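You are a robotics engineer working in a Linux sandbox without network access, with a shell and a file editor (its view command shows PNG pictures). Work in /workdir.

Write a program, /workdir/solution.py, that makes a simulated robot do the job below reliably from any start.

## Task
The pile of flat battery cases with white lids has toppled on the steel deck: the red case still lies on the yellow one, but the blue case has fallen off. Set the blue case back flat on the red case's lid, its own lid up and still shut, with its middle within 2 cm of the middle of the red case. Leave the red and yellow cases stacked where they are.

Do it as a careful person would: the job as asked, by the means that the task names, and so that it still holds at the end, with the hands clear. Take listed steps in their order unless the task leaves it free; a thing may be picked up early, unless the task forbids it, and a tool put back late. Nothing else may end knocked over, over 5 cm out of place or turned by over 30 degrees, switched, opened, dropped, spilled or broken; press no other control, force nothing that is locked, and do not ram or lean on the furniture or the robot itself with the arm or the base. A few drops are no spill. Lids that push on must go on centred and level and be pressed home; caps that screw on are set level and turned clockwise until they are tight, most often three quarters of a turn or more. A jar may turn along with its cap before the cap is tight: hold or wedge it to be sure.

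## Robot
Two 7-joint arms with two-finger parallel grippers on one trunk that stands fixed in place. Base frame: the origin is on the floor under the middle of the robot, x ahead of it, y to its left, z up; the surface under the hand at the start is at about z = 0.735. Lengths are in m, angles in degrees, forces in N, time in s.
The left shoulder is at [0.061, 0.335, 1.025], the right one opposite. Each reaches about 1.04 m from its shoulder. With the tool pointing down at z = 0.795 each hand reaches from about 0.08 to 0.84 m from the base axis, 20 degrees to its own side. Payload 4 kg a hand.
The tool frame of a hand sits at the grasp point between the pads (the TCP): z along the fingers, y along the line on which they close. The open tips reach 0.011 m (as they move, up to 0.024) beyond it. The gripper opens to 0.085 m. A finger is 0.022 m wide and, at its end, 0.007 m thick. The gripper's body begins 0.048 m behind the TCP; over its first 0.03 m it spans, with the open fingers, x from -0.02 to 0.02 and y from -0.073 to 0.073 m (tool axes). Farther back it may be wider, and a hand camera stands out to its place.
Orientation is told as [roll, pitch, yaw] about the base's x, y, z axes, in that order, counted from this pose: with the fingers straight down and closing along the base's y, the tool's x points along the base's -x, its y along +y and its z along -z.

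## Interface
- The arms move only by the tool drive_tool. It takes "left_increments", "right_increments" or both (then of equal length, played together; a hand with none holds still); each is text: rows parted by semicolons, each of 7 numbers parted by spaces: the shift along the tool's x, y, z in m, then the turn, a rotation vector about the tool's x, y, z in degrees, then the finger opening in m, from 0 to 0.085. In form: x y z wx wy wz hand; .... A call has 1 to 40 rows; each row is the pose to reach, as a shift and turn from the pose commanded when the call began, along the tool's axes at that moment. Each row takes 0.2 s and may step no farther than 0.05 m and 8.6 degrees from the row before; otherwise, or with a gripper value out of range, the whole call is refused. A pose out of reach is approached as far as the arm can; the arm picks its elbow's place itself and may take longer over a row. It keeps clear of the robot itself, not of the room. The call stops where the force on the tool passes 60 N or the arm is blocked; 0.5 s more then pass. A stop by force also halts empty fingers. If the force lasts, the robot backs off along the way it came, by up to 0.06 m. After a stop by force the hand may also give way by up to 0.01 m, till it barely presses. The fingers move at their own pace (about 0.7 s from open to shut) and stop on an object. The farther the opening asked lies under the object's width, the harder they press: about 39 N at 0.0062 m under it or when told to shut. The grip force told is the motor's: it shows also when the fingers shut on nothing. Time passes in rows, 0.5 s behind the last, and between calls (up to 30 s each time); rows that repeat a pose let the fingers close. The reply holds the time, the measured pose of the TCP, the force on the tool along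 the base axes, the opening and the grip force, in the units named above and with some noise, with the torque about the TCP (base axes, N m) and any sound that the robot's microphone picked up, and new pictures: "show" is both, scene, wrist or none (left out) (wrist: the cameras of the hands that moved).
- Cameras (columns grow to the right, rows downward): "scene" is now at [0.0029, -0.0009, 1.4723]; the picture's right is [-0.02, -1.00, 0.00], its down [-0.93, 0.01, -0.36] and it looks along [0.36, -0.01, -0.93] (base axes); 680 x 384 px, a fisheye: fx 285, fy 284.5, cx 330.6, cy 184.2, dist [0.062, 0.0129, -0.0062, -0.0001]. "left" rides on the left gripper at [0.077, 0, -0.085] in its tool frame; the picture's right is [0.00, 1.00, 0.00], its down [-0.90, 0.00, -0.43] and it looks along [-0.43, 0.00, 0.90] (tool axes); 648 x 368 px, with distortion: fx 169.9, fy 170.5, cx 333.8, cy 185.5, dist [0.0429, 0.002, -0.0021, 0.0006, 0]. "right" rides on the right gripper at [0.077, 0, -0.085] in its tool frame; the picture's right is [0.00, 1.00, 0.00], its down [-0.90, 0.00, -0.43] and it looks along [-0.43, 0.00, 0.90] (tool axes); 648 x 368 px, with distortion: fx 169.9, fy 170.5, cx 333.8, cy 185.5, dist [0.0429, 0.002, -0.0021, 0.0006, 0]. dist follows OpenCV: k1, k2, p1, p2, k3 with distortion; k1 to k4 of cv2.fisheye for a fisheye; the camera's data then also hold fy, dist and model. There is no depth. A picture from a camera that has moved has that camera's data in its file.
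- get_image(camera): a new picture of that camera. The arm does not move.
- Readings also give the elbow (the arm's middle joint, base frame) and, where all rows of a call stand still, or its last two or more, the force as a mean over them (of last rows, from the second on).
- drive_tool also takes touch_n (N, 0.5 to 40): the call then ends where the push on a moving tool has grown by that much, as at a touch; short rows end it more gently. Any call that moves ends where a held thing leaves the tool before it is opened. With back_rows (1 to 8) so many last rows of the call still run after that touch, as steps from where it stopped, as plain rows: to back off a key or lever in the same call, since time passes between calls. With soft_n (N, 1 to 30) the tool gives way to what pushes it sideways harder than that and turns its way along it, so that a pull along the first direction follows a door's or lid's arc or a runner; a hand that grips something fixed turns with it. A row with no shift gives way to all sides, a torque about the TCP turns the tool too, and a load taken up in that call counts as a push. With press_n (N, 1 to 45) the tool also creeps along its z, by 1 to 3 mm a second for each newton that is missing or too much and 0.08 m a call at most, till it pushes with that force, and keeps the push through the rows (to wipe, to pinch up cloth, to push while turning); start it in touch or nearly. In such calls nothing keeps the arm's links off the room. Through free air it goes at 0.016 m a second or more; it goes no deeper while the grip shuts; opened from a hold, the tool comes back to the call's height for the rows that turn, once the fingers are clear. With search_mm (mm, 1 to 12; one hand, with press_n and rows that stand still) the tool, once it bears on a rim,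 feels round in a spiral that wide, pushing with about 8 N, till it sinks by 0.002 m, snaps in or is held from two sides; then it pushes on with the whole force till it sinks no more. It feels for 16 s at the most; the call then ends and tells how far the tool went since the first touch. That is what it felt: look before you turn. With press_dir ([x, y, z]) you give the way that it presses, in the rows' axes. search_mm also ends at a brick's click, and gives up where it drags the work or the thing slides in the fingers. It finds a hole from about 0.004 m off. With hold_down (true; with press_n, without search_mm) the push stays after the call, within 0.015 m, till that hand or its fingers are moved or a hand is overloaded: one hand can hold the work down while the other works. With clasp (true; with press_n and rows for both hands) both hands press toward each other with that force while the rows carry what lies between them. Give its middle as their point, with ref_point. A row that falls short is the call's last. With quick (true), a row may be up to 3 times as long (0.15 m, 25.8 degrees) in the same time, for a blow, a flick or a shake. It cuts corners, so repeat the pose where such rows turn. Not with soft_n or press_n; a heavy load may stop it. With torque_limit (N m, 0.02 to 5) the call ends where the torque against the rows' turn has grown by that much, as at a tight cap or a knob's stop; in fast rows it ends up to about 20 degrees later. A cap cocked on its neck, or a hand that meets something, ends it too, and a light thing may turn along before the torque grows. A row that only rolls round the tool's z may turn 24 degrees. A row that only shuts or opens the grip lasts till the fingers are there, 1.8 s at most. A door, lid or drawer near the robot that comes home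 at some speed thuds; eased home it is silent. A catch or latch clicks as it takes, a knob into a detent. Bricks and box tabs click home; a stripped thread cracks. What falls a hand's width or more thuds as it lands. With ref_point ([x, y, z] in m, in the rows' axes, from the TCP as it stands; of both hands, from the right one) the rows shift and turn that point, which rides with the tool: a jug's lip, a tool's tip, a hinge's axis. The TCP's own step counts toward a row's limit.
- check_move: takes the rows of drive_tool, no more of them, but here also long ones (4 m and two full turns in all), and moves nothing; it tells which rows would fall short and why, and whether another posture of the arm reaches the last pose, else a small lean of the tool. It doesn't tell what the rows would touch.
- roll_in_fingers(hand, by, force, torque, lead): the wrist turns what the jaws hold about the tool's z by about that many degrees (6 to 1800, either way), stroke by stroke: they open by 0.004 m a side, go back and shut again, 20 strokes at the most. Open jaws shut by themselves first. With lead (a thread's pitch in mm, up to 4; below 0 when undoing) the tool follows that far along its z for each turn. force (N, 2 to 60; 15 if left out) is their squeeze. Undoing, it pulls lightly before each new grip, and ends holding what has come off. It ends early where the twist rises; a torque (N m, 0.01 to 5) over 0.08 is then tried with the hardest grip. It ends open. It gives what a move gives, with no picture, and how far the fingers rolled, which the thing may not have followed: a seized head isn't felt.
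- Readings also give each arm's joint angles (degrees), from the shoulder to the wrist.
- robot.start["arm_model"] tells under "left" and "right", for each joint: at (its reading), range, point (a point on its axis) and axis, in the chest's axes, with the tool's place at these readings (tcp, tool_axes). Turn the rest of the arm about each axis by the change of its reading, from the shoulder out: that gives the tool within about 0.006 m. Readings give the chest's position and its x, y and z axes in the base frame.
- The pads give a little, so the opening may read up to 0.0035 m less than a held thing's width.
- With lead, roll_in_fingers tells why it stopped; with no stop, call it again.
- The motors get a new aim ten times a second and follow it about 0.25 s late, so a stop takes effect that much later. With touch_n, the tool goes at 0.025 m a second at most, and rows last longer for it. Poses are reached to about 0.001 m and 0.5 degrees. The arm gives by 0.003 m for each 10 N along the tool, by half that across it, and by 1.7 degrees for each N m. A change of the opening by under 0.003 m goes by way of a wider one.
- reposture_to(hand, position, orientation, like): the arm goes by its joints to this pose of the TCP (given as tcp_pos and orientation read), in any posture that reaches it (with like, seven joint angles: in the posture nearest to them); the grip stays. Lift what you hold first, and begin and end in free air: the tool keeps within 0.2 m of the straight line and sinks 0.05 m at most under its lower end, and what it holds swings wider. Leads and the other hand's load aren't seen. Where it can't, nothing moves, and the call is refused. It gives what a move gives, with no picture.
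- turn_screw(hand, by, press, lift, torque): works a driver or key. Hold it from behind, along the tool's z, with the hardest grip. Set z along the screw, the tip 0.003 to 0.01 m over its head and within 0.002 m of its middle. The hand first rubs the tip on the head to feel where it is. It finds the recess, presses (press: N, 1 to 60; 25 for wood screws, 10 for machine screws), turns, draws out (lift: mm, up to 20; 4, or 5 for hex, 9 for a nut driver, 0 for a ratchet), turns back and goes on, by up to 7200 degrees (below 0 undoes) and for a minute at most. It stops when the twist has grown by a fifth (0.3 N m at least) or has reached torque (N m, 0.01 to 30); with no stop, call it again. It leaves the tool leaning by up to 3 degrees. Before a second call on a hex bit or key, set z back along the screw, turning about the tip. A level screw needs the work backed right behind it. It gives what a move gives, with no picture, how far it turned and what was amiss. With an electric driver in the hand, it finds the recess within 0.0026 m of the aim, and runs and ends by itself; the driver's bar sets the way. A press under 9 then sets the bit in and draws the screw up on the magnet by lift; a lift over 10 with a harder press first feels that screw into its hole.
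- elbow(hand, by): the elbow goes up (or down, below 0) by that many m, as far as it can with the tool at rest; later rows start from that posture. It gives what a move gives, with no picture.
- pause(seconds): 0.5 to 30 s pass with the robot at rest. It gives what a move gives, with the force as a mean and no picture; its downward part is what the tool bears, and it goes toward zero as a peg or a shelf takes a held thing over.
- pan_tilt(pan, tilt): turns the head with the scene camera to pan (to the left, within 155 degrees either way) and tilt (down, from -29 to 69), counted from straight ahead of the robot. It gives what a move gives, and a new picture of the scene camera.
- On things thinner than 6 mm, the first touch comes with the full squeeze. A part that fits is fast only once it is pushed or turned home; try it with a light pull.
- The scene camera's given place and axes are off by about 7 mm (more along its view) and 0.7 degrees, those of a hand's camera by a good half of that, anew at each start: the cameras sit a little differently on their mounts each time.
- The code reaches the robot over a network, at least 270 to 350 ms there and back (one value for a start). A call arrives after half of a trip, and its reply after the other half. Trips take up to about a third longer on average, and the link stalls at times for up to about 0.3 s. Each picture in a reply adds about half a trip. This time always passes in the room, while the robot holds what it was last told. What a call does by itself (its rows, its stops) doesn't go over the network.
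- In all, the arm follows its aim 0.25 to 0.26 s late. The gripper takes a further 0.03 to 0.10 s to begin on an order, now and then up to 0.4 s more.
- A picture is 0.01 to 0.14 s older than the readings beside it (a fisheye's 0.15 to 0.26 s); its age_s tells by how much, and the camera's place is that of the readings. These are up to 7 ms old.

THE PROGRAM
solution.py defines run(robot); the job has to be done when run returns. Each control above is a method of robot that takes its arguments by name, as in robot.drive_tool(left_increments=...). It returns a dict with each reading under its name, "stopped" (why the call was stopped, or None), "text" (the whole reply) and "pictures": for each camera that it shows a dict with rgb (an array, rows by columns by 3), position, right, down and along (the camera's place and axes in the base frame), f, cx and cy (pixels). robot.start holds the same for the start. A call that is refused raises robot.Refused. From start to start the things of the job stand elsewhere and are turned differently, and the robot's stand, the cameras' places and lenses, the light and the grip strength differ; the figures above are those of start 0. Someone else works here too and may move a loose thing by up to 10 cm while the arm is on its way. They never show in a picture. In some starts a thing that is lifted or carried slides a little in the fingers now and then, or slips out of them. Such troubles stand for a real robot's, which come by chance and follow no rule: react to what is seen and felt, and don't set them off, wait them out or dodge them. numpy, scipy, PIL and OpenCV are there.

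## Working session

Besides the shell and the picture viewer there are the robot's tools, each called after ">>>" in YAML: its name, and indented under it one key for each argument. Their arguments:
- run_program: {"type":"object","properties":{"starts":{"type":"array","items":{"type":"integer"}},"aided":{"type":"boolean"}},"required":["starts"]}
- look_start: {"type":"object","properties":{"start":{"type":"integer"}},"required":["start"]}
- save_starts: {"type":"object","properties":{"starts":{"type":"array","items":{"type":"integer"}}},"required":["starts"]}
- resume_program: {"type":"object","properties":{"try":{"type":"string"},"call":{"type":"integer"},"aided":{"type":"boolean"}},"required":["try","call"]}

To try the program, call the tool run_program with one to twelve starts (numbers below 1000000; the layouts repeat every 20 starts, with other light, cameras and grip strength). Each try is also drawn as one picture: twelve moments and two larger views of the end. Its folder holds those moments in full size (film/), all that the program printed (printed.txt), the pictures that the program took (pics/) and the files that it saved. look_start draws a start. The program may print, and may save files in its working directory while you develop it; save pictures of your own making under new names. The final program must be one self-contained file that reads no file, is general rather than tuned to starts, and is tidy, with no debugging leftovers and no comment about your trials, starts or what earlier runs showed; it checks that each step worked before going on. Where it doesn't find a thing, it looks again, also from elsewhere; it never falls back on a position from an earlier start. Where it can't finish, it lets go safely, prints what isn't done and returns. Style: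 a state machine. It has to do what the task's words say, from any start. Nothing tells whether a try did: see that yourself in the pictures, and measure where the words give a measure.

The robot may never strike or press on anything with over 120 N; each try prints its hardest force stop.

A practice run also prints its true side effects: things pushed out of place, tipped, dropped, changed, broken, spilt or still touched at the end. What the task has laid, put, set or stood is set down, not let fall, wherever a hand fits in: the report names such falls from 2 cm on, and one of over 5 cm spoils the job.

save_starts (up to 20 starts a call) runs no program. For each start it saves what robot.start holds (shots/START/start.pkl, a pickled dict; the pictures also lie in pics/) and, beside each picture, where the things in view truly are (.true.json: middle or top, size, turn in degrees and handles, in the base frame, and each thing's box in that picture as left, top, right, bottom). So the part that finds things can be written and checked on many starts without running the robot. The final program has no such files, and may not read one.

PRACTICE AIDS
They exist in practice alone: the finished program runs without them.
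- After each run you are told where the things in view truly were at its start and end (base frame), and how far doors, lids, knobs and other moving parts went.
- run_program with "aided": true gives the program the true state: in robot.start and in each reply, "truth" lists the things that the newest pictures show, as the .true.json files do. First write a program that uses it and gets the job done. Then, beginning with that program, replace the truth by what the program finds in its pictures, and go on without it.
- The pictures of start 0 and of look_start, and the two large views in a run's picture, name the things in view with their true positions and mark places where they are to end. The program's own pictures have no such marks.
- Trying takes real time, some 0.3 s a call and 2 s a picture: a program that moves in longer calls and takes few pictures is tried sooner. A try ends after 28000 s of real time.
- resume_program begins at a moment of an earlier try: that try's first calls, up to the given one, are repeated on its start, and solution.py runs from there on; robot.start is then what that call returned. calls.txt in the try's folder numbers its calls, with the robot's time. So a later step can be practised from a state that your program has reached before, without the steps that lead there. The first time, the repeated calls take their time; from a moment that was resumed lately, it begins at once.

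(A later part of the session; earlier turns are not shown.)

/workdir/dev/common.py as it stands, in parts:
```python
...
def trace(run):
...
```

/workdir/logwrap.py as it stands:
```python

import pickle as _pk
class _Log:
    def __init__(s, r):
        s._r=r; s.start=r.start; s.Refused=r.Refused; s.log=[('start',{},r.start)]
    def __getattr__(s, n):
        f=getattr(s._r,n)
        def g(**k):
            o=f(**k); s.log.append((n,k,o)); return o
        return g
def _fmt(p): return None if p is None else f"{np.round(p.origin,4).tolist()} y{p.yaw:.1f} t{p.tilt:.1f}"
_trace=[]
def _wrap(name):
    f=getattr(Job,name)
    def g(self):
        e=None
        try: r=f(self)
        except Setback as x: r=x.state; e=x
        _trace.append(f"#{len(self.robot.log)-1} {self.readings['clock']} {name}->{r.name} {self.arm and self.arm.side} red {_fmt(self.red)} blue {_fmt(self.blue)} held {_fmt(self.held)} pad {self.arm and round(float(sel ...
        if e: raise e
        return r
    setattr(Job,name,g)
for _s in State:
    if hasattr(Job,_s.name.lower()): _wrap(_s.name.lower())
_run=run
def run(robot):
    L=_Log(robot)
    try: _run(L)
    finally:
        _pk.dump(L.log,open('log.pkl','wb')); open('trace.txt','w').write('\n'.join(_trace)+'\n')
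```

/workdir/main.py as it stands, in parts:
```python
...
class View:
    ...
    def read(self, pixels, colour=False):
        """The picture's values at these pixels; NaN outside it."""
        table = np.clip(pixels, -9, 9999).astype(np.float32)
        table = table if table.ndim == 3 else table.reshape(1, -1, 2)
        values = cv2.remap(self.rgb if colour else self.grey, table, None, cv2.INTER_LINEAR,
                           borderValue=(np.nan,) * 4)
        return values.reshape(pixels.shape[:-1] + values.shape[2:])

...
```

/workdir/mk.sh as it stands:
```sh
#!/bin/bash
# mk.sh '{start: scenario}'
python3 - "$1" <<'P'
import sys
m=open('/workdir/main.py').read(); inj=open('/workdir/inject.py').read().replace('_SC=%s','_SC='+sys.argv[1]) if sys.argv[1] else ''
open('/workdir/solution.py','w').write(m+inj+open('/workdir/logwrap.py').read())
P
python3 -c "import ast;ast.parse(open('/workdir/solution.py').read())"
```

>>> run_program:
  starts: [1046,2187,33328,4469,55610,6751,777892,8933,90074,101215,212356,323497]

```text
start 1046: the program ran to its end; ended at 60 s after 23 calls; force stops 0; side effects: none; picture: runs/012_start1046/film.png
truly, at the start (base frame, m): battery case middle [0.47, -0.102, 0.748], turned 130.0 degrees; battery case middle [0.465, 0.118, 0.778], turned 90.0 degrees; case lid middle [0.474, -0.099, 0.76], turned 130.0 degrees; case lid middle [0.47, 0.118, 0.79], turned 90.0 degrees; tape measure middle [0.465, -0.282, 0.768], turned 90.0 degrees; case lid middle [0.47, 0.118, 0.76], turned 90.0 degrees; battery case middle [0.465, 0.118, 0.748], turned 90.0 degrees; block battery middle [0.824, -0.136, 0.744], turned 94.0 degrees; block battery middle [0.822, -0.108, 0.744], turned 93.0 degrees; block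 battery middle [0.822, -0.08, 0.744], turned 93.0 degrees; block battery middle [0.821, -0.052, 0.744], turned 93.0 degrees; block battery middle [0.829, -0.28, 0.744], turned 84.0 degrees; block battery middle [0.825, -0.308, 0.744], turned 84.0 degrees; block battery middle [0.823, -0.336, 0.744], turned 85.0 degrees; block battery middle [0.82, -0.364, 0.744], turned 84.0 degrees; block battery middle [0.845, 0.181, 0.744], turned 35.0 degrees
truly, at the end (base frame, m): battery case middle [0.466, 0.119, 0.808], turned 91.0 degrees; battery case middle [0.465, 0.118, 0.778], turned 90.0 degrees; case lid middle [0.471, 0.119, 0.82], turned 91.0 degrees; case lid middle [0.47, 0.118, 0.79], turned 90.0 degrees; case lid middle [0.47, 0.118, 0.76], turned 90.0 degrees; battery case middle [0.465, 0.118, 0.748], turned 90.0 degrees; tape measure middle [0.465, -0.282, 0.768], turned 90.0 degrees; block battery middle [0.797, -0.433, 0.744], turned 90.0 degrees; block battery middle [0.798, -0.461, 0.744], turned 90.0 degrees; block battery middle [0.798, -0.489, 0.744], turned 90.0 degrees; block battery middle [0.797, -0.517, 0.744], turned 90.0 degrees; block battery middle [0.827, 0.09, 0.744], turned 114.0 degrees; block battery middle [0.821, -0.052, 0.744], turned 93.0 degrees; block battery middle [0.82, -0.364, 0.744], turned 84.0 degrees; block battery middle [0.822, -0.08, 0.744], turned 93.0 degrees; block battery middle [0.839, 0.065, 0.744], turned 115.0 degrees
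Done: the blue case lies shut on the red one, 3 mm off its middle.

start 2187: the program ran to its end; ended at 60 s after 22 calls; force stops 0; side effects: none; picture: runs/012_start2187/film.png
truly, at the start (base frame, m): battery case middle [0.556, -0.13, 0.748], turned 130.0 degrees; battery case middle [0.551, 0.09, 0.778], turned 90.0 degrees; case lid middle [0.556, 0.09, 0.79], turned 90.0 degrees; case lid middle [0.556, 0.09, 0.76], turned 90.0 degrees; battery case middle [0.551, 0.09, 0.748], turned 90.0 degrees; case lid middle [0.56, -0.127, 0.76], turned 130.0 degrees; tape measure middle [0.551, -0.31, 0.768], turned 90.0 degrees; block battery middle [0.827, 0.14, 0.744], turned 114.0 degrees; block battery middle [0.845, 0.231, 0.744], turned 35.0 degrees; block battery middle [0.839, 0.115, 0.744], turned 115.0 degrees; block battery middle [0.825, -0.258, 0.744], turned 84.0 degrees; block battery middle [0.829, -0.23, 0.744], turned 84.0 degrees; block battery middle [0.85, 0.304, 0.744], turned 72.0 degrees; block battery middle [0.823, -0.286, 0.744], turned 85.0 degrees; block battery middle [0.82, -0.313, 0.744], turned 84.0 degrees; block battery middle [0.824, -0.085, 0.744], turned 94.0 degrees
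truly, at the end (base frame, m): battery case middle [0.552, 0.093, 0.808], turned 90.0 degrees; battery case middle [0.551, 0.09, 0.778], turned 90.0 degrees; case lid middle [0.557, 0.093, 0.82], turned 90.0 degrees; case lid middle [0.556, 0.09, 0.79], turned 90.0 degrees; case lid middle [0.556, 0.09, 0.76], turned 90.0 degrees; battery case middle [0.551, 0.09, 0.748], turned 90.0 degrees; block battery middle [0.827, 0.14, 0.744], turned 114.0 degrees; block battery middle [0.839, 0.115, 0.744], turned 115.0 degrees; block battery middle [0.845, 0.231, 0.744], turned 35.0 degrees; block battery middle [0.849, 0.089, 0.744], turned 113.0 degrees; block battery middle [0.85, 0.304, 0.744], turned 72.0 degrees; camera light switch middle [0.376, 0.766, 1.02], turned to 25.0 degrees (shut -25.0, open 25.0); block battery middle [0.821, -0.002, 0.744], turned 93.0 degrees; block battery middle [0.862, 0.064, 0.744], turned 114.0 degrees; block battery middle [0.822, -0.03, 0.744], turned 93.0 degrees; block battery middle [0.858, 0.354, 0.744], turned 80.0 degrees
truly, parts that move: camera light switch turns from -25 (shut) to 25 (open) degrees: 25 at the start, 25 to 25 on the way, 25 at the end
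Done: the blue case lies shut on the red one, 2 mm off its middle.

start 33328: the program ran to its end; ended at 62 s after 22 calls; force stops 0; side effects: none; picture: runs/012_start33328/film.png
truly, at the start (base frame, m): battery case middle [0.47, 0.102, 0.748], turned 130.0 degrees; battery case middle [0.465, 0.322, 0.778], turned 90.0 degrees; case lid middle [0.47, 0.322, 0.79], turned 90.0 degrees; tape measure middle [0.465, -0.078, 0.768], turned 90.0 degrees; case lid middle [0.47, 0.322, 0.76], turned 90.0 degrees; case lid middle [0.474, 0.105, 0.76], turned 130.0 degrees; battery case middle [0.465, 0.322, 0.748], turned 90.0 degrees; block battery middle [0.815, 0.467, 0.744], turned 125.0 degrees; block battery middle [0.815, 0.629, 0.744], turned 152.0 degrees; block battery middle [0.832, 0.507, 0.744], turned 40.0 degrees; block battery middle [0.84, 0.581, 0.744], turned 55.0 degrees; block battery middle [0.827, 0.677, 0.744], turned 23.0 degrees; block battery middle [0.858, 0.404, 0.744], turned 80.0 degrees; block battery middle [0.888, 0.543, 0.744], turned 95.0 degrees; block battery middle [0.85, 0.354, 0.744], turned 72.0 degrees; block battery middle [0.85, 0.718, 0.744], turned 136.0 degrees
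truly, at the end (base frame, m): battery case middle [0.465, 0.323, 0.808], turned 90.0 degrees; battery case middle [0.465, 0.322, 0.778], turned 90.0 degrees; case lid middle [0.47, 0.323, 0.82], turned 90.0 degrees; case lid middle [0.47, 0.322, 0.79], turned 90.0 degrees; case lid middle [0.47, 0.322, 0.76], turned 90.0 degrees; battery case middle [0.465, 0.322, 0.748], turned 90.0 degrees; tape measure middle [0.465, -0.078, 0.768], turned 90.0 degrees; block battery middle [0.827, 0.19, 0.744], turned 114.0 degrees; block battery middle [0.839, 0.165, 0.744], turned 115.0 degrees; block battery middle [0.845, 0.281, 0.744], turned 35.0 degrees; block battery middle [0.849, 0.139, 0.744], turned 113.0 degrees; block battery middle [0.821, 0.048, 0.744], turned 93.0 degrees; block battery middle [0.85, 0.354, 0.744], turned 72.0 degrees
truly, parts that move: camera light switch turns from -25 (shut) to 25 (open) degrees: 25 at the start, 25 to 25 on the way, 25 at the end
Done: the blue case lies shut on the red one, 2 mm off its middle.

start 4469: the program ran to its end; ended at 63 s after 24 calls; force stops 0; side effects: none; picture: runs/012_start4469/film.png
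truly, at the start (base frame, m): battery case middle [0.349, -0.13, 0.748], turned 130.0 degrees; battery case middle [0.344, 0.09, 0.778], turned 90.0 degrees; tape measure middle [0.344, -0.31, 0.768], turned 90.0 degrees; case lid middle [0.349, 0.09, 0.79], turned 90.0 degrees; case lid middle [0.353, -0.127, 0.76], turned 130.0 degrees; case lid middle [0.349, 0.09, 0.76], turned 90.0 degrees; battery case middle [0.344, 0.09, 0.748], turned 90.0 degrees; block battery middle [0.827, 0.14, 0.744], turned 114.0 degrees; block battery middle [0.797, -0.383, 0.744], turned 90.0 degrees
truly, at the end (base frame, m): battery case middle [0.341, 0.092, 0.808], turned 89.0 degrees; battery case middle [0.344, 0.09, 0.778], turned 90.0 degrees; case lid middle [0.346, 0.091, 0.82], turned 89.0 degrees; case lid middle [0.349, 0.09, 0.79], turned 90.0 degrees; case lid middle [0.349, 0.09, 0.76], turned 90.0 degrees; battery case middle [0.344, 0.09, 0.748], turned 90.0 degrees; tape measure middle [0.344, -0.31, 0.768], turned 90.0 degrees
Done: the blue case lies shut on the red one, 4 mm off its middle.

start 55610: the program ran to its end; ended at 67 s after 24 calls; force stops 0; side effects: none; picture: runs/012_start55610/film.png
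truly, at the start (base frame, m): battery case middle [0.47, -0.293, 0.748], turned 130.0 degrees; battery case middle [0.465, -0.073, 0.778], turned 90.0 degrees; case lid middle [0.47, -0.073, 0.79], turned 90.0 degrees; tape measure middle [0.465, -0.473, 0.768], turned 90.0 degrees; case lid middle [0.47, -0.073, 0.76], turned 90.0 degrees; battery case middle [0.465, -0.073, 0.748], turned 90.0 degrees; block battery middle [0.797, -0.517, 0.744], turned 90.0 degrees; block battery middle [0.798, -0.489, 0.744], turned 90.0 degrees; block battery middle [0.798, -0.461, 0.744], turned 90.0 degrees; block battery middle [0.798, -0.433, 0.744], turned 90.0 degrees; case lid middle [0.474, -0.29, 0.76], turned 130.0 degrees; block battery middle [0.82, -0.363, 0.744], turned 84.0 degrees; block battery middle [0.823, -0.336, 0.744], turned 85.0 degrees; block battery middle [0.825, -0.308, 0.744], turned 84.0 degrees; block battery middle [0.829, -0.28, 0.744], turned 84.0 degrees; block battery middle [0.827, 0.09, 0.744], turned 114.0 degrees
truly, at the end (base frame, m): battery case middle [0.465, -0.071, 0.808], turned 90.0 degrees; battery case middle [0.465, -0.073, 0.778], turned 90.0 degrees; case lid middle [0.47, -0.071, 0.82], turned 90.0 degrees; case lid middle [0.47, -0.073, 0.79], turned 90.0 degrees; case lid middle [0.47, -0.073, 0.76], turned 90.0 degrees; battery case middle [0.465, -0.073, 0.748], turned 90.0 degrees; tape measure middle [0.465, -0.473, 0.768], turned 90.0 degrees; block battery middle [0.824, -0.135, 0.744], turned 94.0 degrees; block battery middle [0.822, -0.108, 0.744], turned 93.0 degrees; block battery middle [0.822, -0.08, 0.744], turned 93.0 degrees; block battery middle [0.821, -0.052, 0.744], turned 93.0 degrees; block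 battery middle [0.829, -0.28, 0.744], turned 84.0 degrees; block battery middle [0.825, -0.308, 0.744], turned 84.0 degrees; block battery middle [0.823, -0.336, 0.744], turned 85.0 degrees; block battery middle [0.82, -0.363, 0.744], turned 84.0 degrees
Done: the blue case lies shut on the red one, 2 mm off its middle.

start 6751: the program ran to its end; ended at 57 s after 22 calls; force stops 0; side effects: none; picture: runs/012_start6751/film.png
truly, at the start (base frame, m): battery case middle [0.507, -0.08, 0.748], turned 130.0 degrees; battery case middle [0.502, 0.14, 0.778], turned 90.0 degrees; tape measure middle [0.502, -0.26, 0.768], turned 90.0 degrees; case lid middle [0.507, 0.14, 0.79], turned 90.0 degrees; case lid middle [0.511, -0.077, 0.76], turned 130.0 degrees; case lid middle [0.507, 0.14, 0.76], turned 90.0 degrees; battery case middle [0.502, 0.14, 0.748], turned 90.0 degrees; block battery middle [0.823, -0.236, 0.744], turned 85.0 degrees; block battery middle [0.82, -0.264, 0.744], turned 84.0 degrees; block battery middle [0.825, -0.208, 0.744], turned 84.0 degrees; block battery middle [0.797, -0.333, 0.744], turned 90.0 degrees; block battery middle [0.829, -0.18, 0.744], turned 84.0 degrees; block battery middle [0.798, -0.361, 0.744], turned 90.0 degrees; block battery middle [0.798, -0.389, 0.744], turned 90.0 degrees; block battery middle [0.797, -0.417, 0.744], turned 90.0 degrees; block battery middle [0.845, 0.281, 0.744], turned 35.0 degrees
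truly, at the end (base frame, m): battery case middle [0.504, 0.141, 0.808], turned 90.0 degrees; battery case middle [0.502, 0.14, 0.778], turned 90.0 degrees; case lid middle [0.509, 0.141, 0.82], turned 90.0 degrees; case lid middle [0.507, 0.14, 0.79], turned 90.0 degrees; case lid middle [0.507, 0.14, 0.76], turned 90.0 degrees; battery case middle [0.502, 0.14, 0.748], turned 90.0 degrees; tape measure middle [0.502, -0.26, 0.768], turned 90.0 degrees; block battery middle [0.821, 0.048, 0.744], turned 93.0 degrees; block battery middle [0.822, 0.02, 0.744], turned 93.0 degrees; block battery middle [0.822, -0.008, 0.744], turned 93.0 degrees; block battery middle [0.824, -0.036, 0.744], turned 94.0 degrees; block battery middle [0.797, -0.417, 0.744], turned 90.0 degrees; block battery middle [0.798, -0.389, 0.744], turned 90.0 degrees; block battery middle [0.827, 0.19, 0.744], turned 114.0 degrees; block battery middle [0.839, 0.165, 0.744], turned 115.0 degrees; block battery middle [0.798, -0.361, 0.744], turned 90.0 degrees
Done: the blue case lies shut on the red one, 3 mm off its middle.

start 777892: the program ran to its end; ended at 63 s after 23 calls; force stops 0; side effects: none; picture: runs/012_start777892/film.png
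truly, at the start (base frame, m): battery case middle [0.47, -0.216, 0.748], turned 130.0 degrees; battery case middle [0.465, 0.004, 0.778], turned 90.0 degrees; case lid middle [0.47, 0.004, 0.79], turned 90.0 degrees; case lid middle [0.47, 0.004, 0.76], turned 90.0 degrees; battery case middle [0.465, 0.004, 0.748], turned 90.0 degrees; tape measure middle [0.465, -0.396, 0.768], turned 90.0 degrees; case lid middle [0.474, -0.213, 0.76], turned 130.0 degrees; block battery middle [0.827, 0.14, 0.744], turned 114.0 degrees; block battery middle [0.797, -0.383, 0.744], turned 90.0 degrees; block battery middle [0.798, -0.411, 0.744], turned 90.0 degrees; block battery middle [0.798, -0.439, 0.744], turned 90.0 degrees; block battery middle [0.839, 0.115, 0.744], turned 115.0 degrees; block battery middle [0.797, -0.467, 0.744], turned 90.0 degrees; block battery middle [0.82, -0.314, 0.744], turned 84.0 degrees; block battery middle [0.849, 0.088, 0.744], turned 113.0 degrees; block battery middle [0.821, -0.002, 0.744], turned 93.0 degrees
truly, at the end (base frame, m): battery case middle [0.465, 0.005, 0.808], turned 89.0 degrees; battery case middle [0.465, 0.004, 0.778], turned 90.0 degrees; case lid middle [0.469, 0.005, 0.82], turned 89.0 degrees; case lid middle [0.47, 0.004, 0.79], turned 90.0 degrees; case lid middle [0.47, 0.004, 0.76], turned 90.0 degrees; battery case middle [0.465, 0.004, 0.748], turned 90.0 degrees; tape measure middle [0.465, -0.396, 0.768], turned 90.0 degrees; block battery middle [0.822, -0.058, 0.744], turned 93.0 degrees; block battery middle [0.824, -0.086, 0.744], turned 94.0 degrees; block battery middle [0.822, -0.03, 0.744], turned 93.0 degrees; block battery middle [0.821, -0.002, 0.744], turned 93.0 degrees; block battery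 middle [0.815, 0.417, 0.744], turned 125.0 degrees; block battery middle [0.829, -0.23, 0.744], turned 84.0 degrees; block battery middle [0.85, 0.304, 0.744], turned 72.0 degrees; block battery middle [0.845, 0.231, 0.744], turned 35.0 degrees; block battery middle [0.825, -0.258, 0.744], turned 84.0 degrees
Done: the blue case lies shut on the red one, 2 mm off its middle.

start 8933: the program ran to its end; ended at 52 s after 21 calls; force stops 0; side effects: none; picture: runs/012_start8933/film.png
truly, at the start (base frame, m): battery case middle [0.418, -0.13, 0.748], turned 130.0 degrees; battery case middle [0.413, 0.09, 0.778], turned 90.0 degrees; tape measure middle [0.413, -0.31, 0.768], turned 90.0 degrees; case lid middle [0.418, 0.09, 0.79], turned 90.0 degrees; case lid middle [0.422, -0.127, 0.76], turned 130.0 degrees; case lid middle [0.418, 0.09, 0.76], turned 90.0 degrees; battery case middle [0.413, 0.09, 0.748], turned 90.0 degrees; block battery middle [0.827, 0.14, 0.744], turned 114.0 degrees; block battery middle [0.839, 0.115, 0.744], turned 115.0 degrees; block battery middle [0.797, -0.383, 0.744], turned 90.0 degrees; block battery middle [0.823, -0.286, 0.744], turned 85.0 degrees; block battery middle [0.82, -0.314, 0.744], turned 84.0 degrees; block battery middle [0.825, -0.258, 0.744], turned 84.0 degrees; block battery middle [0.829, -0.23, 0.744], turned 84.0 degrees; block battery middle [0.798, -0.411, 0.744], turned 90.0 degrees; block battery middle [0.849, 0.088, 0.744], turned 113.0 degrees
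truly, at the end (base frame, m): battery case middle [0.415, 0.093, 0.808], turned 91.0 degrees; battery case middle [0.413, 0.09, 0.778], turned 90.0 degrees; case lid middle [0.42, 0.093, 0.82], turned 91.0 degrees; case lid middle [0.418, 0.09, 0.79], turned 90.0 degrees; case lid middle [0.418, 0.09, 0.76], turned 90.0 degrees; battery case middle [0.413, 0.09, 0.748], turned 90.0 degrees; camera light switch middle [0.376, 0.766, 1.02], turned to 25.0 degrees (shut -25.0, open 25.0); block battery middle [0.815, 0.417, 0.744], turned 125.0 degrees; block battery middle [0.832, 0.457, 0.744], turned 40.0 degrees
truly, parts that move: camera light switch turns from -25 (shut) to 25 (open) degrees: 25 at the start, 25 to 25 on the way, 25 at the end
Done: the blue case lies shut on the red one, 3 mm off its middle.

start 90074: the program ran to its end; ended at 68 s after 24 calls; force stops 0; side effects: none; picture: runs/012_start90074/film.png
truly, at the start (base frame, m): battery case middle [0.47, -0.322, 0.748], turned 130.0 degrees; battery case middle [0.465, -0.102, 0.778], turned 90.0 degrees; tape measure middle [0.465, -0.502, 0.768], turned 90.0 degrees; case lid middle [0.47, -0.102, 0.79], turned 90.0 degrees; case lid middle [0.47, -0.102, 0.76], turned 90.0 degrees; case lid middle [0.474, -0.319, 0.76], turned 130.0 degrees; battery case middle [0.465, -0.102, 0.748], turned 90.0 degrees; block battery middle [0.797, -0.467, 0.744], turned 90.0 degrees; block battery middle [0.798, -0.439, 0.744], turned 90.0 degrees; block battery middle [0.798, -0.411, 0.744], turned 90.0 degrees; block battery middle [0.797, -0.383, 0.744], turned 90.0 degrees; block battery middle [0.82, -0.313, 0.744], turned 84.0 degrees; block battery middle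 [0.823, -0.286, 0.744], turned 85.0 degrees
truly, at the end (base frame, m): battery case middle [0.466, -0.1, 0.808], turned 90.0 degrees; battery case middle [0.465, -0.102, 0.778], turned 90.0 degrees; case lid middle [0.47, -0.1, 0.82], turned 90.0 degrees; case lid middle [0.47, -0.102, 0.79], turned 90.0 degrees; case lid middle [0.47, -0.102, 0.76], turned 90.0 degrees; battery case middle [0.465, -0.102, 0.748], turned 90.0 degrees; block battery middle [0.821, -0.002, 0.744], turned 93.0 degrees; block battery middle [0.822, -0.03, 0.744], turned 93.0 degrees; block battery middle [0.822, -0.058, 0.744], turned 93.0 degrees; block battery middle [0.824, -0.085, 0.744], turned 94.0 degrees; block battery middle [0.827, 0.14, 0.744], turned 114.0 degrees; block battery middle [0.839, 0.115, 0.744], turned 115.0 degrees; block battery middle [0.849, 0.089, 0.744], turned 113.0 degrees; block battery middle [0.862, 0.064, 0.744], turned 114.0 degrees
Done: the blue case lies shut on the red one, 1 mm off its middle.

start 101215: the program ran to its end; ended at 66 s after 25 calls; force stops 0; side effects: none; picture: runs/012_start101215/film.png
truly, at the start (base frame, m): battery case middle [0.342, -0.13, 0.748], turned 130.0 degrees; battery case middle [0.337, 0.09, 0.778], turned 90.0 degrees; tape measure middle [0.337, -0.31, 0.768], turned 90.0 degrees; case lid middle [0.346, -0.127, 0.76], turned 130.0 degrees; case lid middle [0.342, 0.09, 0.79], turned 90.0 degrees; case lid middle [0.342, 0.09, 0.76], turned 90.0 degrees; block battery middle [0.825, -0.258, 0.744], turned 84.0 degrees; block battery middle [0.823, -0.286, 0.744], turned 85.0 degrees; block battery middle [0.82, -0.314, 0.744], turned 84.0 degrees; block battery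 middle [0.829, -0.23, 0.744], turned 84.0 degrees; block battery middle [0.797, -0.383, 0.744], turned 90.0 degrees; battery case middle [0.337, 0.09, 0.748], turned 90.0 degrees; block battery middle [0.798, -0.411, 0.744], turned 90.0 degrees; block battery middle [0.798, -0.439, 0.744], turned 90.0 degrees; block battery middle [0.824, -0.086, 0.744], turned 94.0 degrees; block battery middle [0.822, -0.058, 0.744], turned 93.0 degrees
truly, at the end (base frame, m): battery case middle [0.335, 0.092, 0.808], turned 90.0 degrees; battery case middle [0.337, 0.09, 0.778], turned 90.0 degrees; case lid middle [0.34, 0.092, 0.82], turned 90.0 degrees; case lid middle [0.342, 0.09, 0.79], turned 90.0 degrees; case lid middle [0.342, 0.09, 0.76], turned 90.0 degrees; battery case middle [0.337, 0.09, 0.748], turned 90.0 degrees; tape measure middle [0.337, -0.31, 0.768], turned 90.0 degrees
Done: the blue case lies shut on the red one, 4 mm off its middle.

start 212356: the program ran to its end; ended at 62 s after 24 calls; force stops 0; side effects: none; picture: runs/012_start212356/film.png
truly, at the start (base frame, m): battery case middle [0.47, -0.08, 0.748], turned 130.0 degrees; battery case middle [0.465, 0.14, 0.778], turned 90.0 degrees; tape measure middle [0.465, -0.26, 0.768], turned 90.0 degrees; case lid middle [0.474, -0.077, 0.76], turned 130.0 degrees; case lid middle [0.47, 0.14, 0.79], turned 90.0 degrees; case lid middle [0.47, 0.14, 0.76], turned 90.0 degrees; battery case middle [0.465, 0.14, 0.748], turned 90.0 degrees; block battery middle [0.815, 0.367, 0.744], turned 125.0 degrees; block battery middle [0.824, -0.135, 0.744], turned 94.0 degrees; block battery middle [0.822, -0.108, 0.744], turned 93.0 degrees; block battery middle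 [0.829, -0.28, 0.744], turned 84.0 degrees; block battery middle [0.825, -0.308, 0.744], turned 84.0 degrees; block battery middle [0.832, 0.407, 0.744], turned 40.0 degrees; block battery middle [0.822, -0.08, 0.744], turned 93.0 degrees; block battery middle [0.823, -0.336, 0.744], turned 85.0 degrees; block battery middle [0.82, -0.363, 0.744], turned 84.0 degrees
truly, at the end (base frame, m): battery case middle [0.465, 0.141, 0.808], turned 90.0 degrees; battery case middle [0.465, 0.14, 0.778], turned 90.0 degrees; case lid middle [0.47, 0.141, 0.82], turned 90.0 degrees; case lid middle [0.47, 0.14, 0.79], turned 90.0 degrees; case lid middle [0.47, 0.14, 0.76], turned 90.0 degrees; battery case middle [0.465, 0.14, 0.748], turned 90.0 degrees; tape measure middle [0.465, -0.26, 0.768], turned 90.0 degrees; block battery middle [0.798, -0.433, 0.744], turned 90.0 degrees; block battery middle [0.798, -0.461, 0.744], turned 90.0 degrees; block battery middle [0.798, -0.489, 0.744], turned 90.0 degrees; block battery middle [0.827, 0.09, 0.744], turned 114.0 degrees; block battery middle [0.797, -0.517, 0.744], turned 90.0 degrees; block battery middle [0.821, -0.052, 0.744], turned 93.0 degrees; block battery middle [0.82, -0.363, 0.744], turned 84.0 degrees; block battery middle [0.839, 0.065, 0.744], turned 115.0 degrees; block battery middle [0.823, -0.336, 0.744], turned 85.0 degrees
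Done: the blue case lies shut on the red one, 1 mm off its middle.

start 323497: the program ran to its end; ended at 58 s after 22 calls; force stops 0; side effects: none; picture: runs/012_start323497/film.png
truly, at the start (base frame, m): battery case middle [0.445, -0.08, 0.748], turned 130.0 degrees; battery case middle [0.44, 0.14, 0.778], turned 90.0 degrees; case lid middle [0.445, 0.14, 0.79], turned 90.0 degrees; tape measure middle [0.44, -0.26, 0.768], turned 90.0 degrees; case lid middle [0.445, 0.14, 0.76], turned 90.0 degrees; case lid middle [0.449, -0.077, 0.76], turned 130.0 degrees; battery case middle [0.44, 0.14, 0.748], turned 90.0 degrees; block battery middle [0.873, -0.236, 0.744], turned 85.0 degrees; block battery middle [0.875, -0.208, 0.744], turned 84.0 degrees; block battery middle [0.87, -0.264, 0.744], turned 84.0 degrees; block battery middle [0.847, -0.333, 0.744], turned 90.0 degrees; block battery middle [0.879, -0.18, 0.744], turned 84.0 degrees; block battery middle [0.848, -0.361, 0.744], turned 90.0 degrees; block battery middle [0.848, -0.389, 0.744], turned 90.0 degrees; block battery middle [0.874, -0.036, 0.744], turned 94.0 degrees; block battery middle [0.847, -0.417, 0.744], turned 90.0 degrees
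truly, at the end (base frame, m): battery case middle [0.441, 0.142, 0.808], turned 89.0 degrees; battery case middle [0.44, 0.14, 0.778], turned 90.0 degrees; case lid middle [0.446, 0.142, 0.82], turned 89.0 degrees; case lid middle [0.445, 0.14, 0.79], turned 90.0 degrees; case lid middle [0.445, 0.14, 0.76], turned 90.0 degrees; battery case middle [0.44, 0.14, 0.748], turned 90.0 degrees; tape measure middle [0.44, -0.26, 0.768], turned 90.0 degrees; block battery middle [0.847, -0.417, 0.744], turned 90.0 degrees; block battery middle [0.848, -0.389, 0.744], turned 90.0 degrees; block battery middle [0.848, -0.361, 0.744], turned 90.0 degrees; block battery middle [0.847, -0.333, 0.744], turned 90.0 degrees
Done: the blue case lies shut on the red one, 3 mm off its middle.
```

```bash
cd /workdir && python3 - <<'P'
import glob,re,numpy as np
for f in sorted(glob.glob('runs/012_*/trace.txt')):
    t=open(f).read()
    H=[(eval(m[1]),float(m[2]),float(m[3])) for m in re.finditer(r'held (\[.*?\]) y(\S+) t(\S+)',t)]
    P=np.array([h[0] for h in H]); 
    arm=re.findall(r'->\w+ (\w+)',t)
    print(f.split('/')[1],arm[0],arm[-1],'range mm',np.round(1000*np.ptp(P,axis=0),1),'tilt',[h[2] for h in H],'first',P[0], re.findall(r'pad (\S+)',t)[-1])
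P
./mk.sh "{6:('drop',0.11),0:('lay',(0.0,0.075),-40),3:('lay',(0.07,0.06),0),8:('lay',(-0.02,0.10),50),10:('slide',0.010,0.004,-12),11:('hang',0.05),14:('lay',(0.1,0),0),19:('red',(0.05,0.06,0))}"
```

```text
012_start101215 right left range mm [0.7 0.3 0.2] tilt [0.7, 0.7, 0.8, 0.9, 0.9] first [-0.0377 -0.0005 -0.0089] 0.89
012_start1046 left left range mm [0.6 0.9 0.5] tilt [0.3, 0.4, 0.8, 0.6, 0.5] first [-0.0367 -0.0005 -0.008 ] 0.92
012_start212356 left left range mm [0.7 1.1 0.4] tilt [0.4, 0.4, 0.5, 0.7, 0.5] first [-0.0373 -0.0019 -0.0091] 0.97
012_start2187 right right range mm [0.8 0.5 0.1] tilt [0.7, 0.7, 0.7, 0.6, 0.5] first [-0.0381  0.0009 -0.0086] 1.0
012_start323497 left left range mm [1.4 0.7 0.6] tilt [0.6, 0.7, 0.9, 0.8, 0.7] first [-0.0371  0.0024 -0.0109] 0.97
012_start33328 left left range mm [1.4 0.8 0.4] tilt [0.2, 0.1, 0.2, 0.2, 0.3] first [-0.0379  0.0002 -0.0091] 0.94
012_start4469 right left range mm [0.8 0.5 0.5] tilt [1.0, 1.1, 1.3, 1.4, 1.4] first [-0.0376 -0.0015 -0.0089] 1.0
012_start55610 right right range mm [0.4 0.5 0.3] tilt [0.4, 0.5, 0.6, 0.4, 0.1] first [-0.0364  0.     -0.0107] 0.94
012_start6751 left left range mm [0.9 0.4 0.2] tilt [0.4, 0.5, 0.4, 0.3, 0.5] first [-0.0371 -0.0011 -0.0097] 0.94
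012_start777892 right right range mm [3.7 0.7 0.5] tilt [0.5, 0.5, 1.0, 0.9, 0.9] first [-0.0417  0.0007 -0.0097] 1.0
012_start8933 right right range mm [0.5 0.5 0.1] tilt [1.0, 0.9, 1.0, 0.9, 0.8] first [-0.0351  0.0005 -0.0109] 0.97
012_start90074 right right range mm [0.6 0.3 0.1] tilt [0.6, 0.7, 0.5, 0.5, 0.5] first [-0.036   0.0005 -0.0091] 0.92
```

>>> run_program:
  starts: [6,0,3,8,10,11,14,19]

```text
start 6: the program ran to its end; ended at 94 s after 38 calls; force stops 0; side effects: none; picture: runs/013_start6/film.png
truly, at the start (base frame, m): battery case middle [0.47, -0.102, 0.748], turned 130.0 degrees; battery case middle [0.465, 0.118, 0.778], turned 90.0 degrees; case lid middle [0.47, 0.118, 0.79], turned 90.0 degrees; case lid middle [0.47, 0.118, 0.76], turned 90.0 degrees; tape measure middle [0.465, -0.282, 0.768], turned 90.0 degrees; battery case middle [0.465, 0.118, 0.748], turned 90.0 degrees; case lid middle [0.474, -0.099, 0.76], turned 130.0 degrees; block battery middle [0.827, 0.09, 0.744], turned 114.0 degrees; block battery middle [0.845, 0.181, 0.744], turned 35.0 degrees; block battery middle [0.85, 0.254, 0.744], turned 72.0 degrees; block battery middle [0.839, 0.065, 0.744], turned 115.0 degrees
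truly, at the end (base frame, m): battery case middle [0.466, 0.122, 0.808], turned 90.0 degrees; battery case middle [0.465, 0.122, 0.778], turned 90.0 degrees; case lid middle [0.47, 0.122, 0.82], turned 90.0 degrees; case lid middle [0.47, 0.122, 0.79], turned 90.0 degrees; case lid middle [0.47, 0.118, 0.76], turned 90.0 degrees; battery case middle [0.465, 0.118, 0.748], turned 90.0 degrees; camera light switch middle [0.376, 0.716, 1.02], turned to 25.0 degrees (shut -25.0, open 25.0); block battery middle [0.845, 0.181, 0.744], turned 35.0 degrees; block battery middle [0.827, 0.09, 0.744], turned 114.0 degrees; block battery middle [0.815, 0.367, 0.744], turned 125.0 degrees; block battery middle [0.85, 0.254, 0.744], turned 72.0 degrees; block battery middle [0.815, 0.529, 0.744], turned 152.0 degrees; block battery middle [0.832, 0.407, 0.744], turned 40.0 degrees; block battery middle [0.839, 0.065, 0.744], turned 115.0 degrees; block battery middle [0.858, 0.304, 0.744], turned 80.0 degrees; block battery middle [0.84, 0.481, 0.744], turned 55.0 degrees
truly, parts that move: camera light switch turns from -25 (shut) to 25 (open) degrees: 25 at the start, 25 to 25 on the way, 25 at the end
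injected ('drop', 0.11) 0.0732
The case does not sit as it should in the fingers; next: LET_DOWN
Done: the blue case lies shut on the red one, 1 mm off its middle.

start 0: the program ran to its end; ended at 125 s after 45 calls; force stops 0; side effects: none; picture: runs/013_start0/film.png
truly, at the start (base frame, m): battery case middle [0.47, -0.223, 0.748], turned 130.0 degrees; battery case middle [0.465, -0.003, 0.778], turned 90.0 degrees; case lid middle [0.47, -0.003, 0.79], turned 90.0 degrees; case lid middle [0.47, -0.003, 0.76], turned 90.0 degrees; battery case middle [0.465, -0.003, 0.748], turned 90.0 degrees; tape measure middle [0.465, -0.403, 0.768], turned 90.0 degrees; case lid middle [0.474, -0.22, 0.76], turned 130.0 degrees; block battery middle [0.821, 0.048, 0.744], turned 93.0 degrees; block battery middle [0.827, 0.19, 0.744], turned 114.0 degrees; block battery middle [0.822, 0.02, 0.744], turned 93.0 degrees; block battery middle [0.839, 0.165, 0.744], turned 115.0 degrees; block battery middle [0.849, 0.139, 0.744], turned 113.0 degrees; block battery middle [0.822, -0.008, 0.744], turned 93.0 degrees; block battery middle [0.862, 0.114, 0.744], turned 114.0 degrees; block battery middle [0.824, -0.035, 0.744], turned 94.0 degrees; block battery middle [0.845, 0.281, 0.744], turned 35.0 degrees
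truly, at the end (base frame, m): battery case middle [0.465, -0.003, 0.808], turned 90.0 degrees; battery case middle [0.465, -0.003, 0.778], turned 90.0 degrees; case lid middle [0.469, -0.003, 0.82], turned 90.0 degrees; case lid middle [0.47, -0.003, 0.79], turned 90.0 degrees; case lid middle [0.47, -0.003, 0.76], turned 90.0 degrees; battery case middle [0.465, -0.003, 0.748], turned 90.0 degrees; tape measure middle [0.465, -0.403, 0.768], turned 90.0 degrees; block battery middle [0.824, -0.035, 0.744], turned 94.0 degrees; block battery middle [0.822, -0.008, 0.744], turned 93.0 degrees; block battery middle [0.797, -0.417, 0.744], turned 90.0 degrees; block battery middle [0.822, 0.02, 0.744], turned 93.0 degrees; block battery middle [0.798, -0.389, 0.744], turned 90.0 degrees; block battery middle [0.821, 0.048, 0.744], turned 93.0 degrees; block battery middle [0.798, -0.361, 0.744], turned 90.0 degrees; block battery middle [0.797, -0.333, 0.744], turned 90.0 degrees; block battery middle [0.82, -0.263, 0.744], turned 84.0 degrees
injected ('lay', (0.0, 0.075), -40)
The blue case does not show where it should be; next: FIND_AGAIN
Done: the blue case lies shut on the red one, 1 mm off its middle.

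start 3: the program ran to its end; ended at 117 s after 43 calls; force stops 0; side effects: none; picture: runs/013_start3/film.png
truly, at the start (base frame, m): battery case middle [0.547, -0.18, 0.748], turned 130.0 degrees; battery case middle [0.542, 0.04, 0.778], turned 90.0 degrees; case lid middle [0.547, 0.04, 0.79], turned 90.0 degrees; tape measure middle [0.542, -0.36, 0.768], turned 90.0 degrees; case lid middle [0.547, 0.04, 0.76], turned 90.0 degrees; case lid middle [0.551, -0.177, 0.76], turned 130.0 degrees; battery case middle [0.542, 0.04, 0.748], turned 90.0 degrees; block battery middle [0.825, -0.308, 0.744], turned 84.0 degrees; block battery middle [0.823, -0.336, 0.744], turned 85.0 degrees; block battery middle [0.829, -0.28, 0.744], turned 84.0 degrees; block battery middle [0.82, -0.364, 0.744], turned 84.0 degrees; block battery middle [0.797, -0.433, 0.744], turned 90.0 degrees; block battery middle [0.798, -0.461, 0.744], turned 90.0 degrees; block battery middle [0.827, 0.09, 0.744], turned 114.0 degrees; block battery middle [0.824, -0.136, 0.744], turned 94.0 degrees; block battery middle [0.798, -0.489, 0.744], turned 90.0 degrees
truly, at the end (base frame, m): battery case middle [0.542, 0.042, 0.808], turned 91.0 degrees; battery case middle [0.542, 0.04, 0.778], turned 90.0 degrees; case lid middle [0.546, 0.042, 0.82], turned 91.0 degrees; case lid middle [0.547, 0.04, 0.79], turned 90.0 degrees; case lid middle [0.547, 0.04, 0.76], turned 90.0 degrees; battery case middle [0.542, 0.04, 0.748], turned 90.0 degrees; block battery middle [0.821, -0.052, 0.744], turned 93.0 degrees; block battery middle [0.822, -0.08, 0.744], turned 93.0 degrees; block battery middle [0.822, -0.108, 0.744], turned 93.0 degrees; block battery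 middle [0.824, -0.136, 0.744], turned 94.0 degrees; tape measure middle [0.542, -0.36, 0.768], turned 90.0 degrees; block battery middle [0.827, 0.09, 0.744], turned 114.0 degrees; block battery middle [0.839, 0.065, 0.744], turned 115.0 degrees; block battery middle [0.849, 0.038, 0.744], turned 113.0 degrees; block battery middle [0.862, 0.014, 0.744], turned 114.0 degrees; camera light switch middle [0.376, 0.716, 1.02], turned to 25.0 degrees (shut -25.0, open 25.0)
truly, parts that move: camera light switch turns from -25 (shut) to 25 (open) degrees: 25 at the start, 25 to 25 on the way, 25 at the end
injected ('lay', (0.07, 0.06), 0)
The blue case does not show where it should be; next: FIND_AGAIN
Done: the blue case lies shut on the red one, 3 mm off its middle.

start 8: the program ran to its end; ended at 177 s after 65 calls; force stops 0; side effects: none; picture: runs/013_start8/film.png
truly, at the start (base frame, m): battery case middle [0.47, 0.102, 0.748], turned 130.0 degrees; battery case middle [0.465, 0.322, 0.778], turned 90.0 degrees; tape measure middle [0.465, -0.078, 0.768], turned 90.0 degrees; case lid middle [0.474, 0.105, 0.76], turned 130.0 degrees; case lid middle [0.47, 0.322, 0.79], turned 90.0 degrees; case lid middle [0.47, 0.322, 0.76], turned 90.0 degrees; battery case middle [0.465, 0.322, 0.748], turned 90.0 degrees; block battery middle [0.822, -0.008, 0.744], turned 93.0 degrees; block battery middle [0.822, 0.02, 0.744], turned 93.0 degrees; block battery middle [0.824, -0.035, 0.744], turned 94.0 degrees; block battery middle [0.821, 0.048, 0.744], turned 93.0 degrees; block battery middle [0.815, 0.629, 0.744], turned 152.0 degrees
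truly, at the end (base frame, m): battery case middle [0.464, 0.312, 0.808], turned -90.0 degrees; battery case middle [0.464, 0.313, 0.778], turned 90.0 degrees; case lid middle [0.459, 0.313, 0.82], turned -90.0 degrees; case lid middle [0.469, 0.313, 0.79], turned 90.0 degrees; case lid middle [0.469, 0.322, 0.76], turned 91.0 degrees; battery case middle [0.464, 0.322, 0.748], turned 91.0 degrees; tape measure middle [0.465, -0.078, 0.768], turned 90.0 degrees; block battery middle [0.815, 0.467, 0.744], turned 125.0 degrees; block battery middle [0.832, 0.507, 0.744], turned 40.0 degrees; block battery middle [0.85, 0.354, 0.744], turned 72.0 degrees; block battery middle [0.858, 0.404, 0.744], turned 80.0 degrees; block battery middle [0.845, 0.281, 0.744], turned 35.0 degrees; block battery middle [0.797, -0.333, 0.744], turned 90.0 degrees; block battery middle [0.82, -0.263, 0.744], turned 84.0 degrees; block battery middle [0.823, -0.236, 0.744], turned 85.0 degrees; block battery middle [0.825, -0.208, 0.744], turned 84.0 degrees
injected ('lay', (-0.02, 0.1), 50)
The blue case does not show where it should be; next: FIND_AGAIN
The red case does not show where it should be; next: PUT_BACK
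Done: the blue case lies shut on the red one, 2 mm off its middle.

start 10: the program ran to its end; ended at 72 s after 26 calls; force stops 0; side effects: none; picture: runs/013_start10/film.png
truly, at the start (base frame, m): battery case middle [0.47, -0.293, 0.748], turned 130.0 degrees; battery case middle [0.465, -0.073, 0.778], turned 90.0 degrees; case lid middle [0.47, -0.073, 0.79], turned 90.0 degrees; case lid middle [0.47, -0.073, 0.76], turned 90.0 degrees; battery case middle [0.465, -0.073, 0.748], turned 90.0 degrees; tape measure middle [0.465, -0.473, 0.768], turned 90.0 degrees; case lid middle [0.474, -0.29, 0.76], turned 130.0 degrees; block battery middle [0.797, -0.517, 0.744], turned 90.0 degrees; block battery middle [0.798, -0.489, 0.744], turned 90.0 degrees; block battery middle [0.798, -0.461, 0.744], turned 90.0 degrees; block battery middle [0.797, -0.433, 0.744], turned 90.0 degrees; block battery middle [0.821, -0.052, 0.744], turned 93.0 degrees; block battery middle [0.827, 0.09, 0.744], turned 114.0 degrees; block battery middle [0.822, -0.08, 0.744], turned 93.0 degrees; block battery middle [0.839, 0.065, 0.744], turned 115.0 degrees; block battery middle [0.822, -0.108, 0.744], turned 93.0 degrees
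truly, at the end (base frame, m): battery case middle [0.466, -0.072, 0.808], turned 90.0 degrees; battery case middle [0.465, -0.073, 0.778], turned 90.0 degrees; case lid middle [0.471, -0.072, 0.82], turned 90.0 degrees; case lid middle [0.47, -0.073, 0.79], turned 90.0 degrees; case lid middle [0.47, -0.073, 0.76], turned 90.0 degrees; battery case middle [0.465, -0.073, 0.748], turned 90.0 degrees; tape measure middle [0.465, -0.473, 0.768], turned 90.0 degrees; block battery middle [0.824, -0.136, 0.744], turned 94.0 degrees; block battery middle [0.822, -0.108, 0.744], turned 93.0 degrees; block battery middle [0.822, -0.08, 0.744], turned 93.0 degrees; block battery middle [0.821, -0.052, 0.744], turned 93.0 degrees; block battery middle [0.829, -0.28, 0.744], turned 84.0 degrees; block battery middle [0.825, -0.308, 0.744], turned 84.0 degrees; block battery middle [0.823, -0.336, 0.744], turned 85.0 degrees; block battery middle [0.82, -0.364, 0.744], turned 84.0 degrees
injected ('slide', 0.01, 0.004, -12) 0.0733
err 0.0011502977009620952 0.39299364841842155
Done: the blue case lies shut on the red one, 3 mm off its middle.

start 11: the program ran to its end; ended at 62 s after 25 calls; force stops 0; side effects: none; picture: runs/013_start11/film.png
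truly, at the start (base frame, m): battery case middle [0.507, -0.08, 0.748], turned 130.0 degrees; battery case middle [0.502, 0.14, 0.778], turned 90.0 degrees; case lid middle [0.511, -0.077, 0.76], turned 130.0 degrees; case lid middle [0.507, 0.14, 0.79], turned 90.0 degrees; tape measure middle [0.502, -0.26, 0.768], turned 90.0 degrees; case lid middle [0.507, 0.14, 0.76], turned 90.0 degrees; battery case middle [0.502, 0.14, 0.748], turned 90.0 degrees; block battery middle [0.845, 0.281, 0.744], turned 35.0 degrees; block battery middle [0.815, 0.467, 0.744], turned 125.0 degrees; block battery middle [0.85, 0.354, 0.744], turned 72.0 degrees; block battery middle [0.827, 0.19, 0.744], turned 114.0 degrees; block battery middle [0.858, 0.404, 0.744], turned 80.0 degrees; block battery middle [0.829, -0.18, 0.744], turned 84.0 degrees; block battery middle [0.825, -0.208, 0.744], turned 84.0 degrees; block battery middle [0.823, -0.236, 0.744], turned 85.0 degrees; block battery middle [0.839, 0.165, 0.744], turned 115.0 degrees
truly, at the end (base frame, m): battery case middle [0.502, 0.141, 0.808], turned 90.0 degrees; battery case middle [0.502, 0.14, 0.778], turned 90.0 degrees; case lid middle [0.507, 0.141, 0.82], turned 90.0 degrees; case lid middle [0.507, 0.14, 0.79], turned 90.0 degrees; case lid middle [0.507, 0.14, 0.76], turned 90.0 degrees; battery case middle [0.502, 0.14, 0.748], turned 90.0 degrees; tape measure middle [0.502, -0.26, 0.768], turned 90.0 degrees; block battery middle [0.821, 0.048, 0.744], turned 93.0 degrees; block battery middle [0.822, 0.02, 0.744], turned 93.0 degrees; block battery middle [0.822, -0.008, 0.744], turned 93.0 degrees; block battery middle [0.824, -0.035, 0.744], turned 94.0 degrees; block battery middle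 [0.797, -0.417, 0.744], turned 90.0 degrees; block battery middle [0.798, -0.389, 0.744], turned 90.0 degrees; block battery middle [0.827, 0.19, 0.744], turned 114.0 degrees; block battery middle [0.839, 0.165, 0.744], turned 115.0 degrees; block battery middle [0.798, -0.361, 0.744], turned 90.0 degrees
injected ('hang', 0.05) 0.0727
Done: the blue case lies shut on the red one, 2 mm off its middle.

start 14: the program ran to its end; ended at 126 s after 44 calls; force stops 0; side effects: none; picture: runs/013_start14/film.png
truly, at the start (base frame, m): battery case middle [0.47, -0.322, 0.748], turned 130.0 degrees; battery case middle [0.465, -0.102, 0.778], turned 90.0 degrees; case lid middle [0.47, -0.102, 0.79], turned 90.0 degrees; case lid middle [0.47, -0.102, 0.76], turned 90.0 degrees; battery case middle [0.465, -0.102, 0.748], turned 90.0 degrees; tape measure middle [0.465, -0.502, 0.768], turned 90.0 degrees; case lid middle [0.474, -0.319, 0.76], turned 130.0 degrees; block battery middle [0.821, -0.002, 0.744], turned 93.0 degrees; block battery middle [0.822, -0.03, 0.744], turned 93.0 degrees; block battery middle [0.822, -0.058, 0.744], turned 93.0 degrees; block battery middle [0.824, -0.086, 0.744], turned 94.0 degrees; block battery middle [0.797, -0.467, 0.744], turned 90.0 degrees; block battery middle [0.798, -0.439, 0.744], turned 90.0 degrees; block battery middle [0.827, 0.14, 0.744], turned 114.0 degrees; block battery middle [0.839, 0.115, 0.744], turned 115.0 degrees; block battery middle [0.849, 0.088, 0.744], turned 113.0 degrees
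truly, at the end (base frame, m): battery case middle [0.466, -0.1, 0.808], turned 90.0 degrees; battery case middle [0.465, -0.102, 0.778], turned 90.0 degrees; case lid middle [0.471, -0.099, 0.82], turned 90.0 degrees; case lid middle [0.47, -0.102, 0.79], turned 90.0 degrees; case lid middle [0.47, -0.102, 0.76], turned 90.0 degrees; battery case middle [0.465, -0.102, 0.748], turned 90.0 degrees; block battery middle [0.821, -0.002, 0.744], turned 93.0 degrees; block battery middle [0.822, -0.03, 0.744], turned 93.0 degrees; block battery middle [0.822, -0.058, 0.744], turned 93.0 degrees; block battery middle [0.824, -0.086, 0.744], turned 94.0 degrees; block battery middle [0.827, 0.14, 0.744], turned 114.0 degrees; block battery middle [0.839, 0.115, 0.744], turned 115.0 degrees; block battery middle [0.849, 0.088, 0.744], turned 113.0 degrees; block battery middle [0.862, 0.064, 0.744], turned 114.0 degrees
injected ('lay', (0.1, 0), 0)
The blue case does not show where it should be; next: FIND_AGAIN
Done: the blue case lies shut on the red one, 2 mm off its middle.

start 19: the program ran to its end; ended at 125 s after 46 calls; force stops 0; side effects: none; picture: runs/013_start19/film.png
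truly, at the start (base frame, m): battery case middle [0.642, -0.18, 0.748], turned 130.0 degrees; battery case middle [0.637, 0.04, 0.778], turned 90.0 degrees; case lid middle [0.646, -0.177, 0.76], turned 130.0 degrees; tape measure middle [0.637, -0.36, 0.768], turned 90.0 degrees; case lid middle [0.642, 0.04, 0.79], turned 90.0 degrees; case lid middle [0.642, 0.04, 0.76], turned 90.0 degrees; battery case middle [0.637, 0.04, 0.748], turned 90.0 degrees
truly, at the end (base frame, m): battery case middle [0.637, 0.039, 0.808], turned 90.0 degrees; battery case middle [0.637, 0.04, 0.778], turned 90.0 degrees; case lid middle [0.642, 0.039, 0.82], turned 90.0 degrees; case lid middle [0.642, 0.04, 0.79], turned 90.0 degrees; case lid middle [0.642, 0.04, 0.76], turned 90.0 degrees; battery case middle [0.637, 0.04, 0.748], turned 90.0 degrees; block battery middle [0.871, -0.052, 0.744], turned 93.0 degrees; block battery middle [0.872, -0.08, 0.744], turned 93.0 degrees; block battery middle [0.872, -0.108, 0.744], turned 93.0 degrees; block battery middle [0.874, -0.136, 0.744], turned 94.0 degrees; block battery middle [0.899, 0.038, 0.744], turned 113.0 degrees; block battery middle [0.889, 0.065, 0.744], turned 115.0 degrees; block battery middle [0.877, 0.09, 0.744], turned 114.0 degrees; block battery middle [0.912, 0.014, 0.744], turned 114.0 degrees; tape measure middle [0.637, -0.36, 0.768], turned 90.0 degrees; camera light switch middle [0.426, 0.716, 1.02], turned to 25.0 degrees (shut -25.0, open 25.0)
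truly, parts that move: camera light switch turns from -25 (shut) to 25 (open) degrees: 25 at the start, 25 to 25 on the way, 25 at the end
injected ('red', (0.05, 0.06, 0))
The case cannot be brought over the pile; next: PUT_BACK
Done: the blue case lies shut on the red one, 1 mm off its middle.
```

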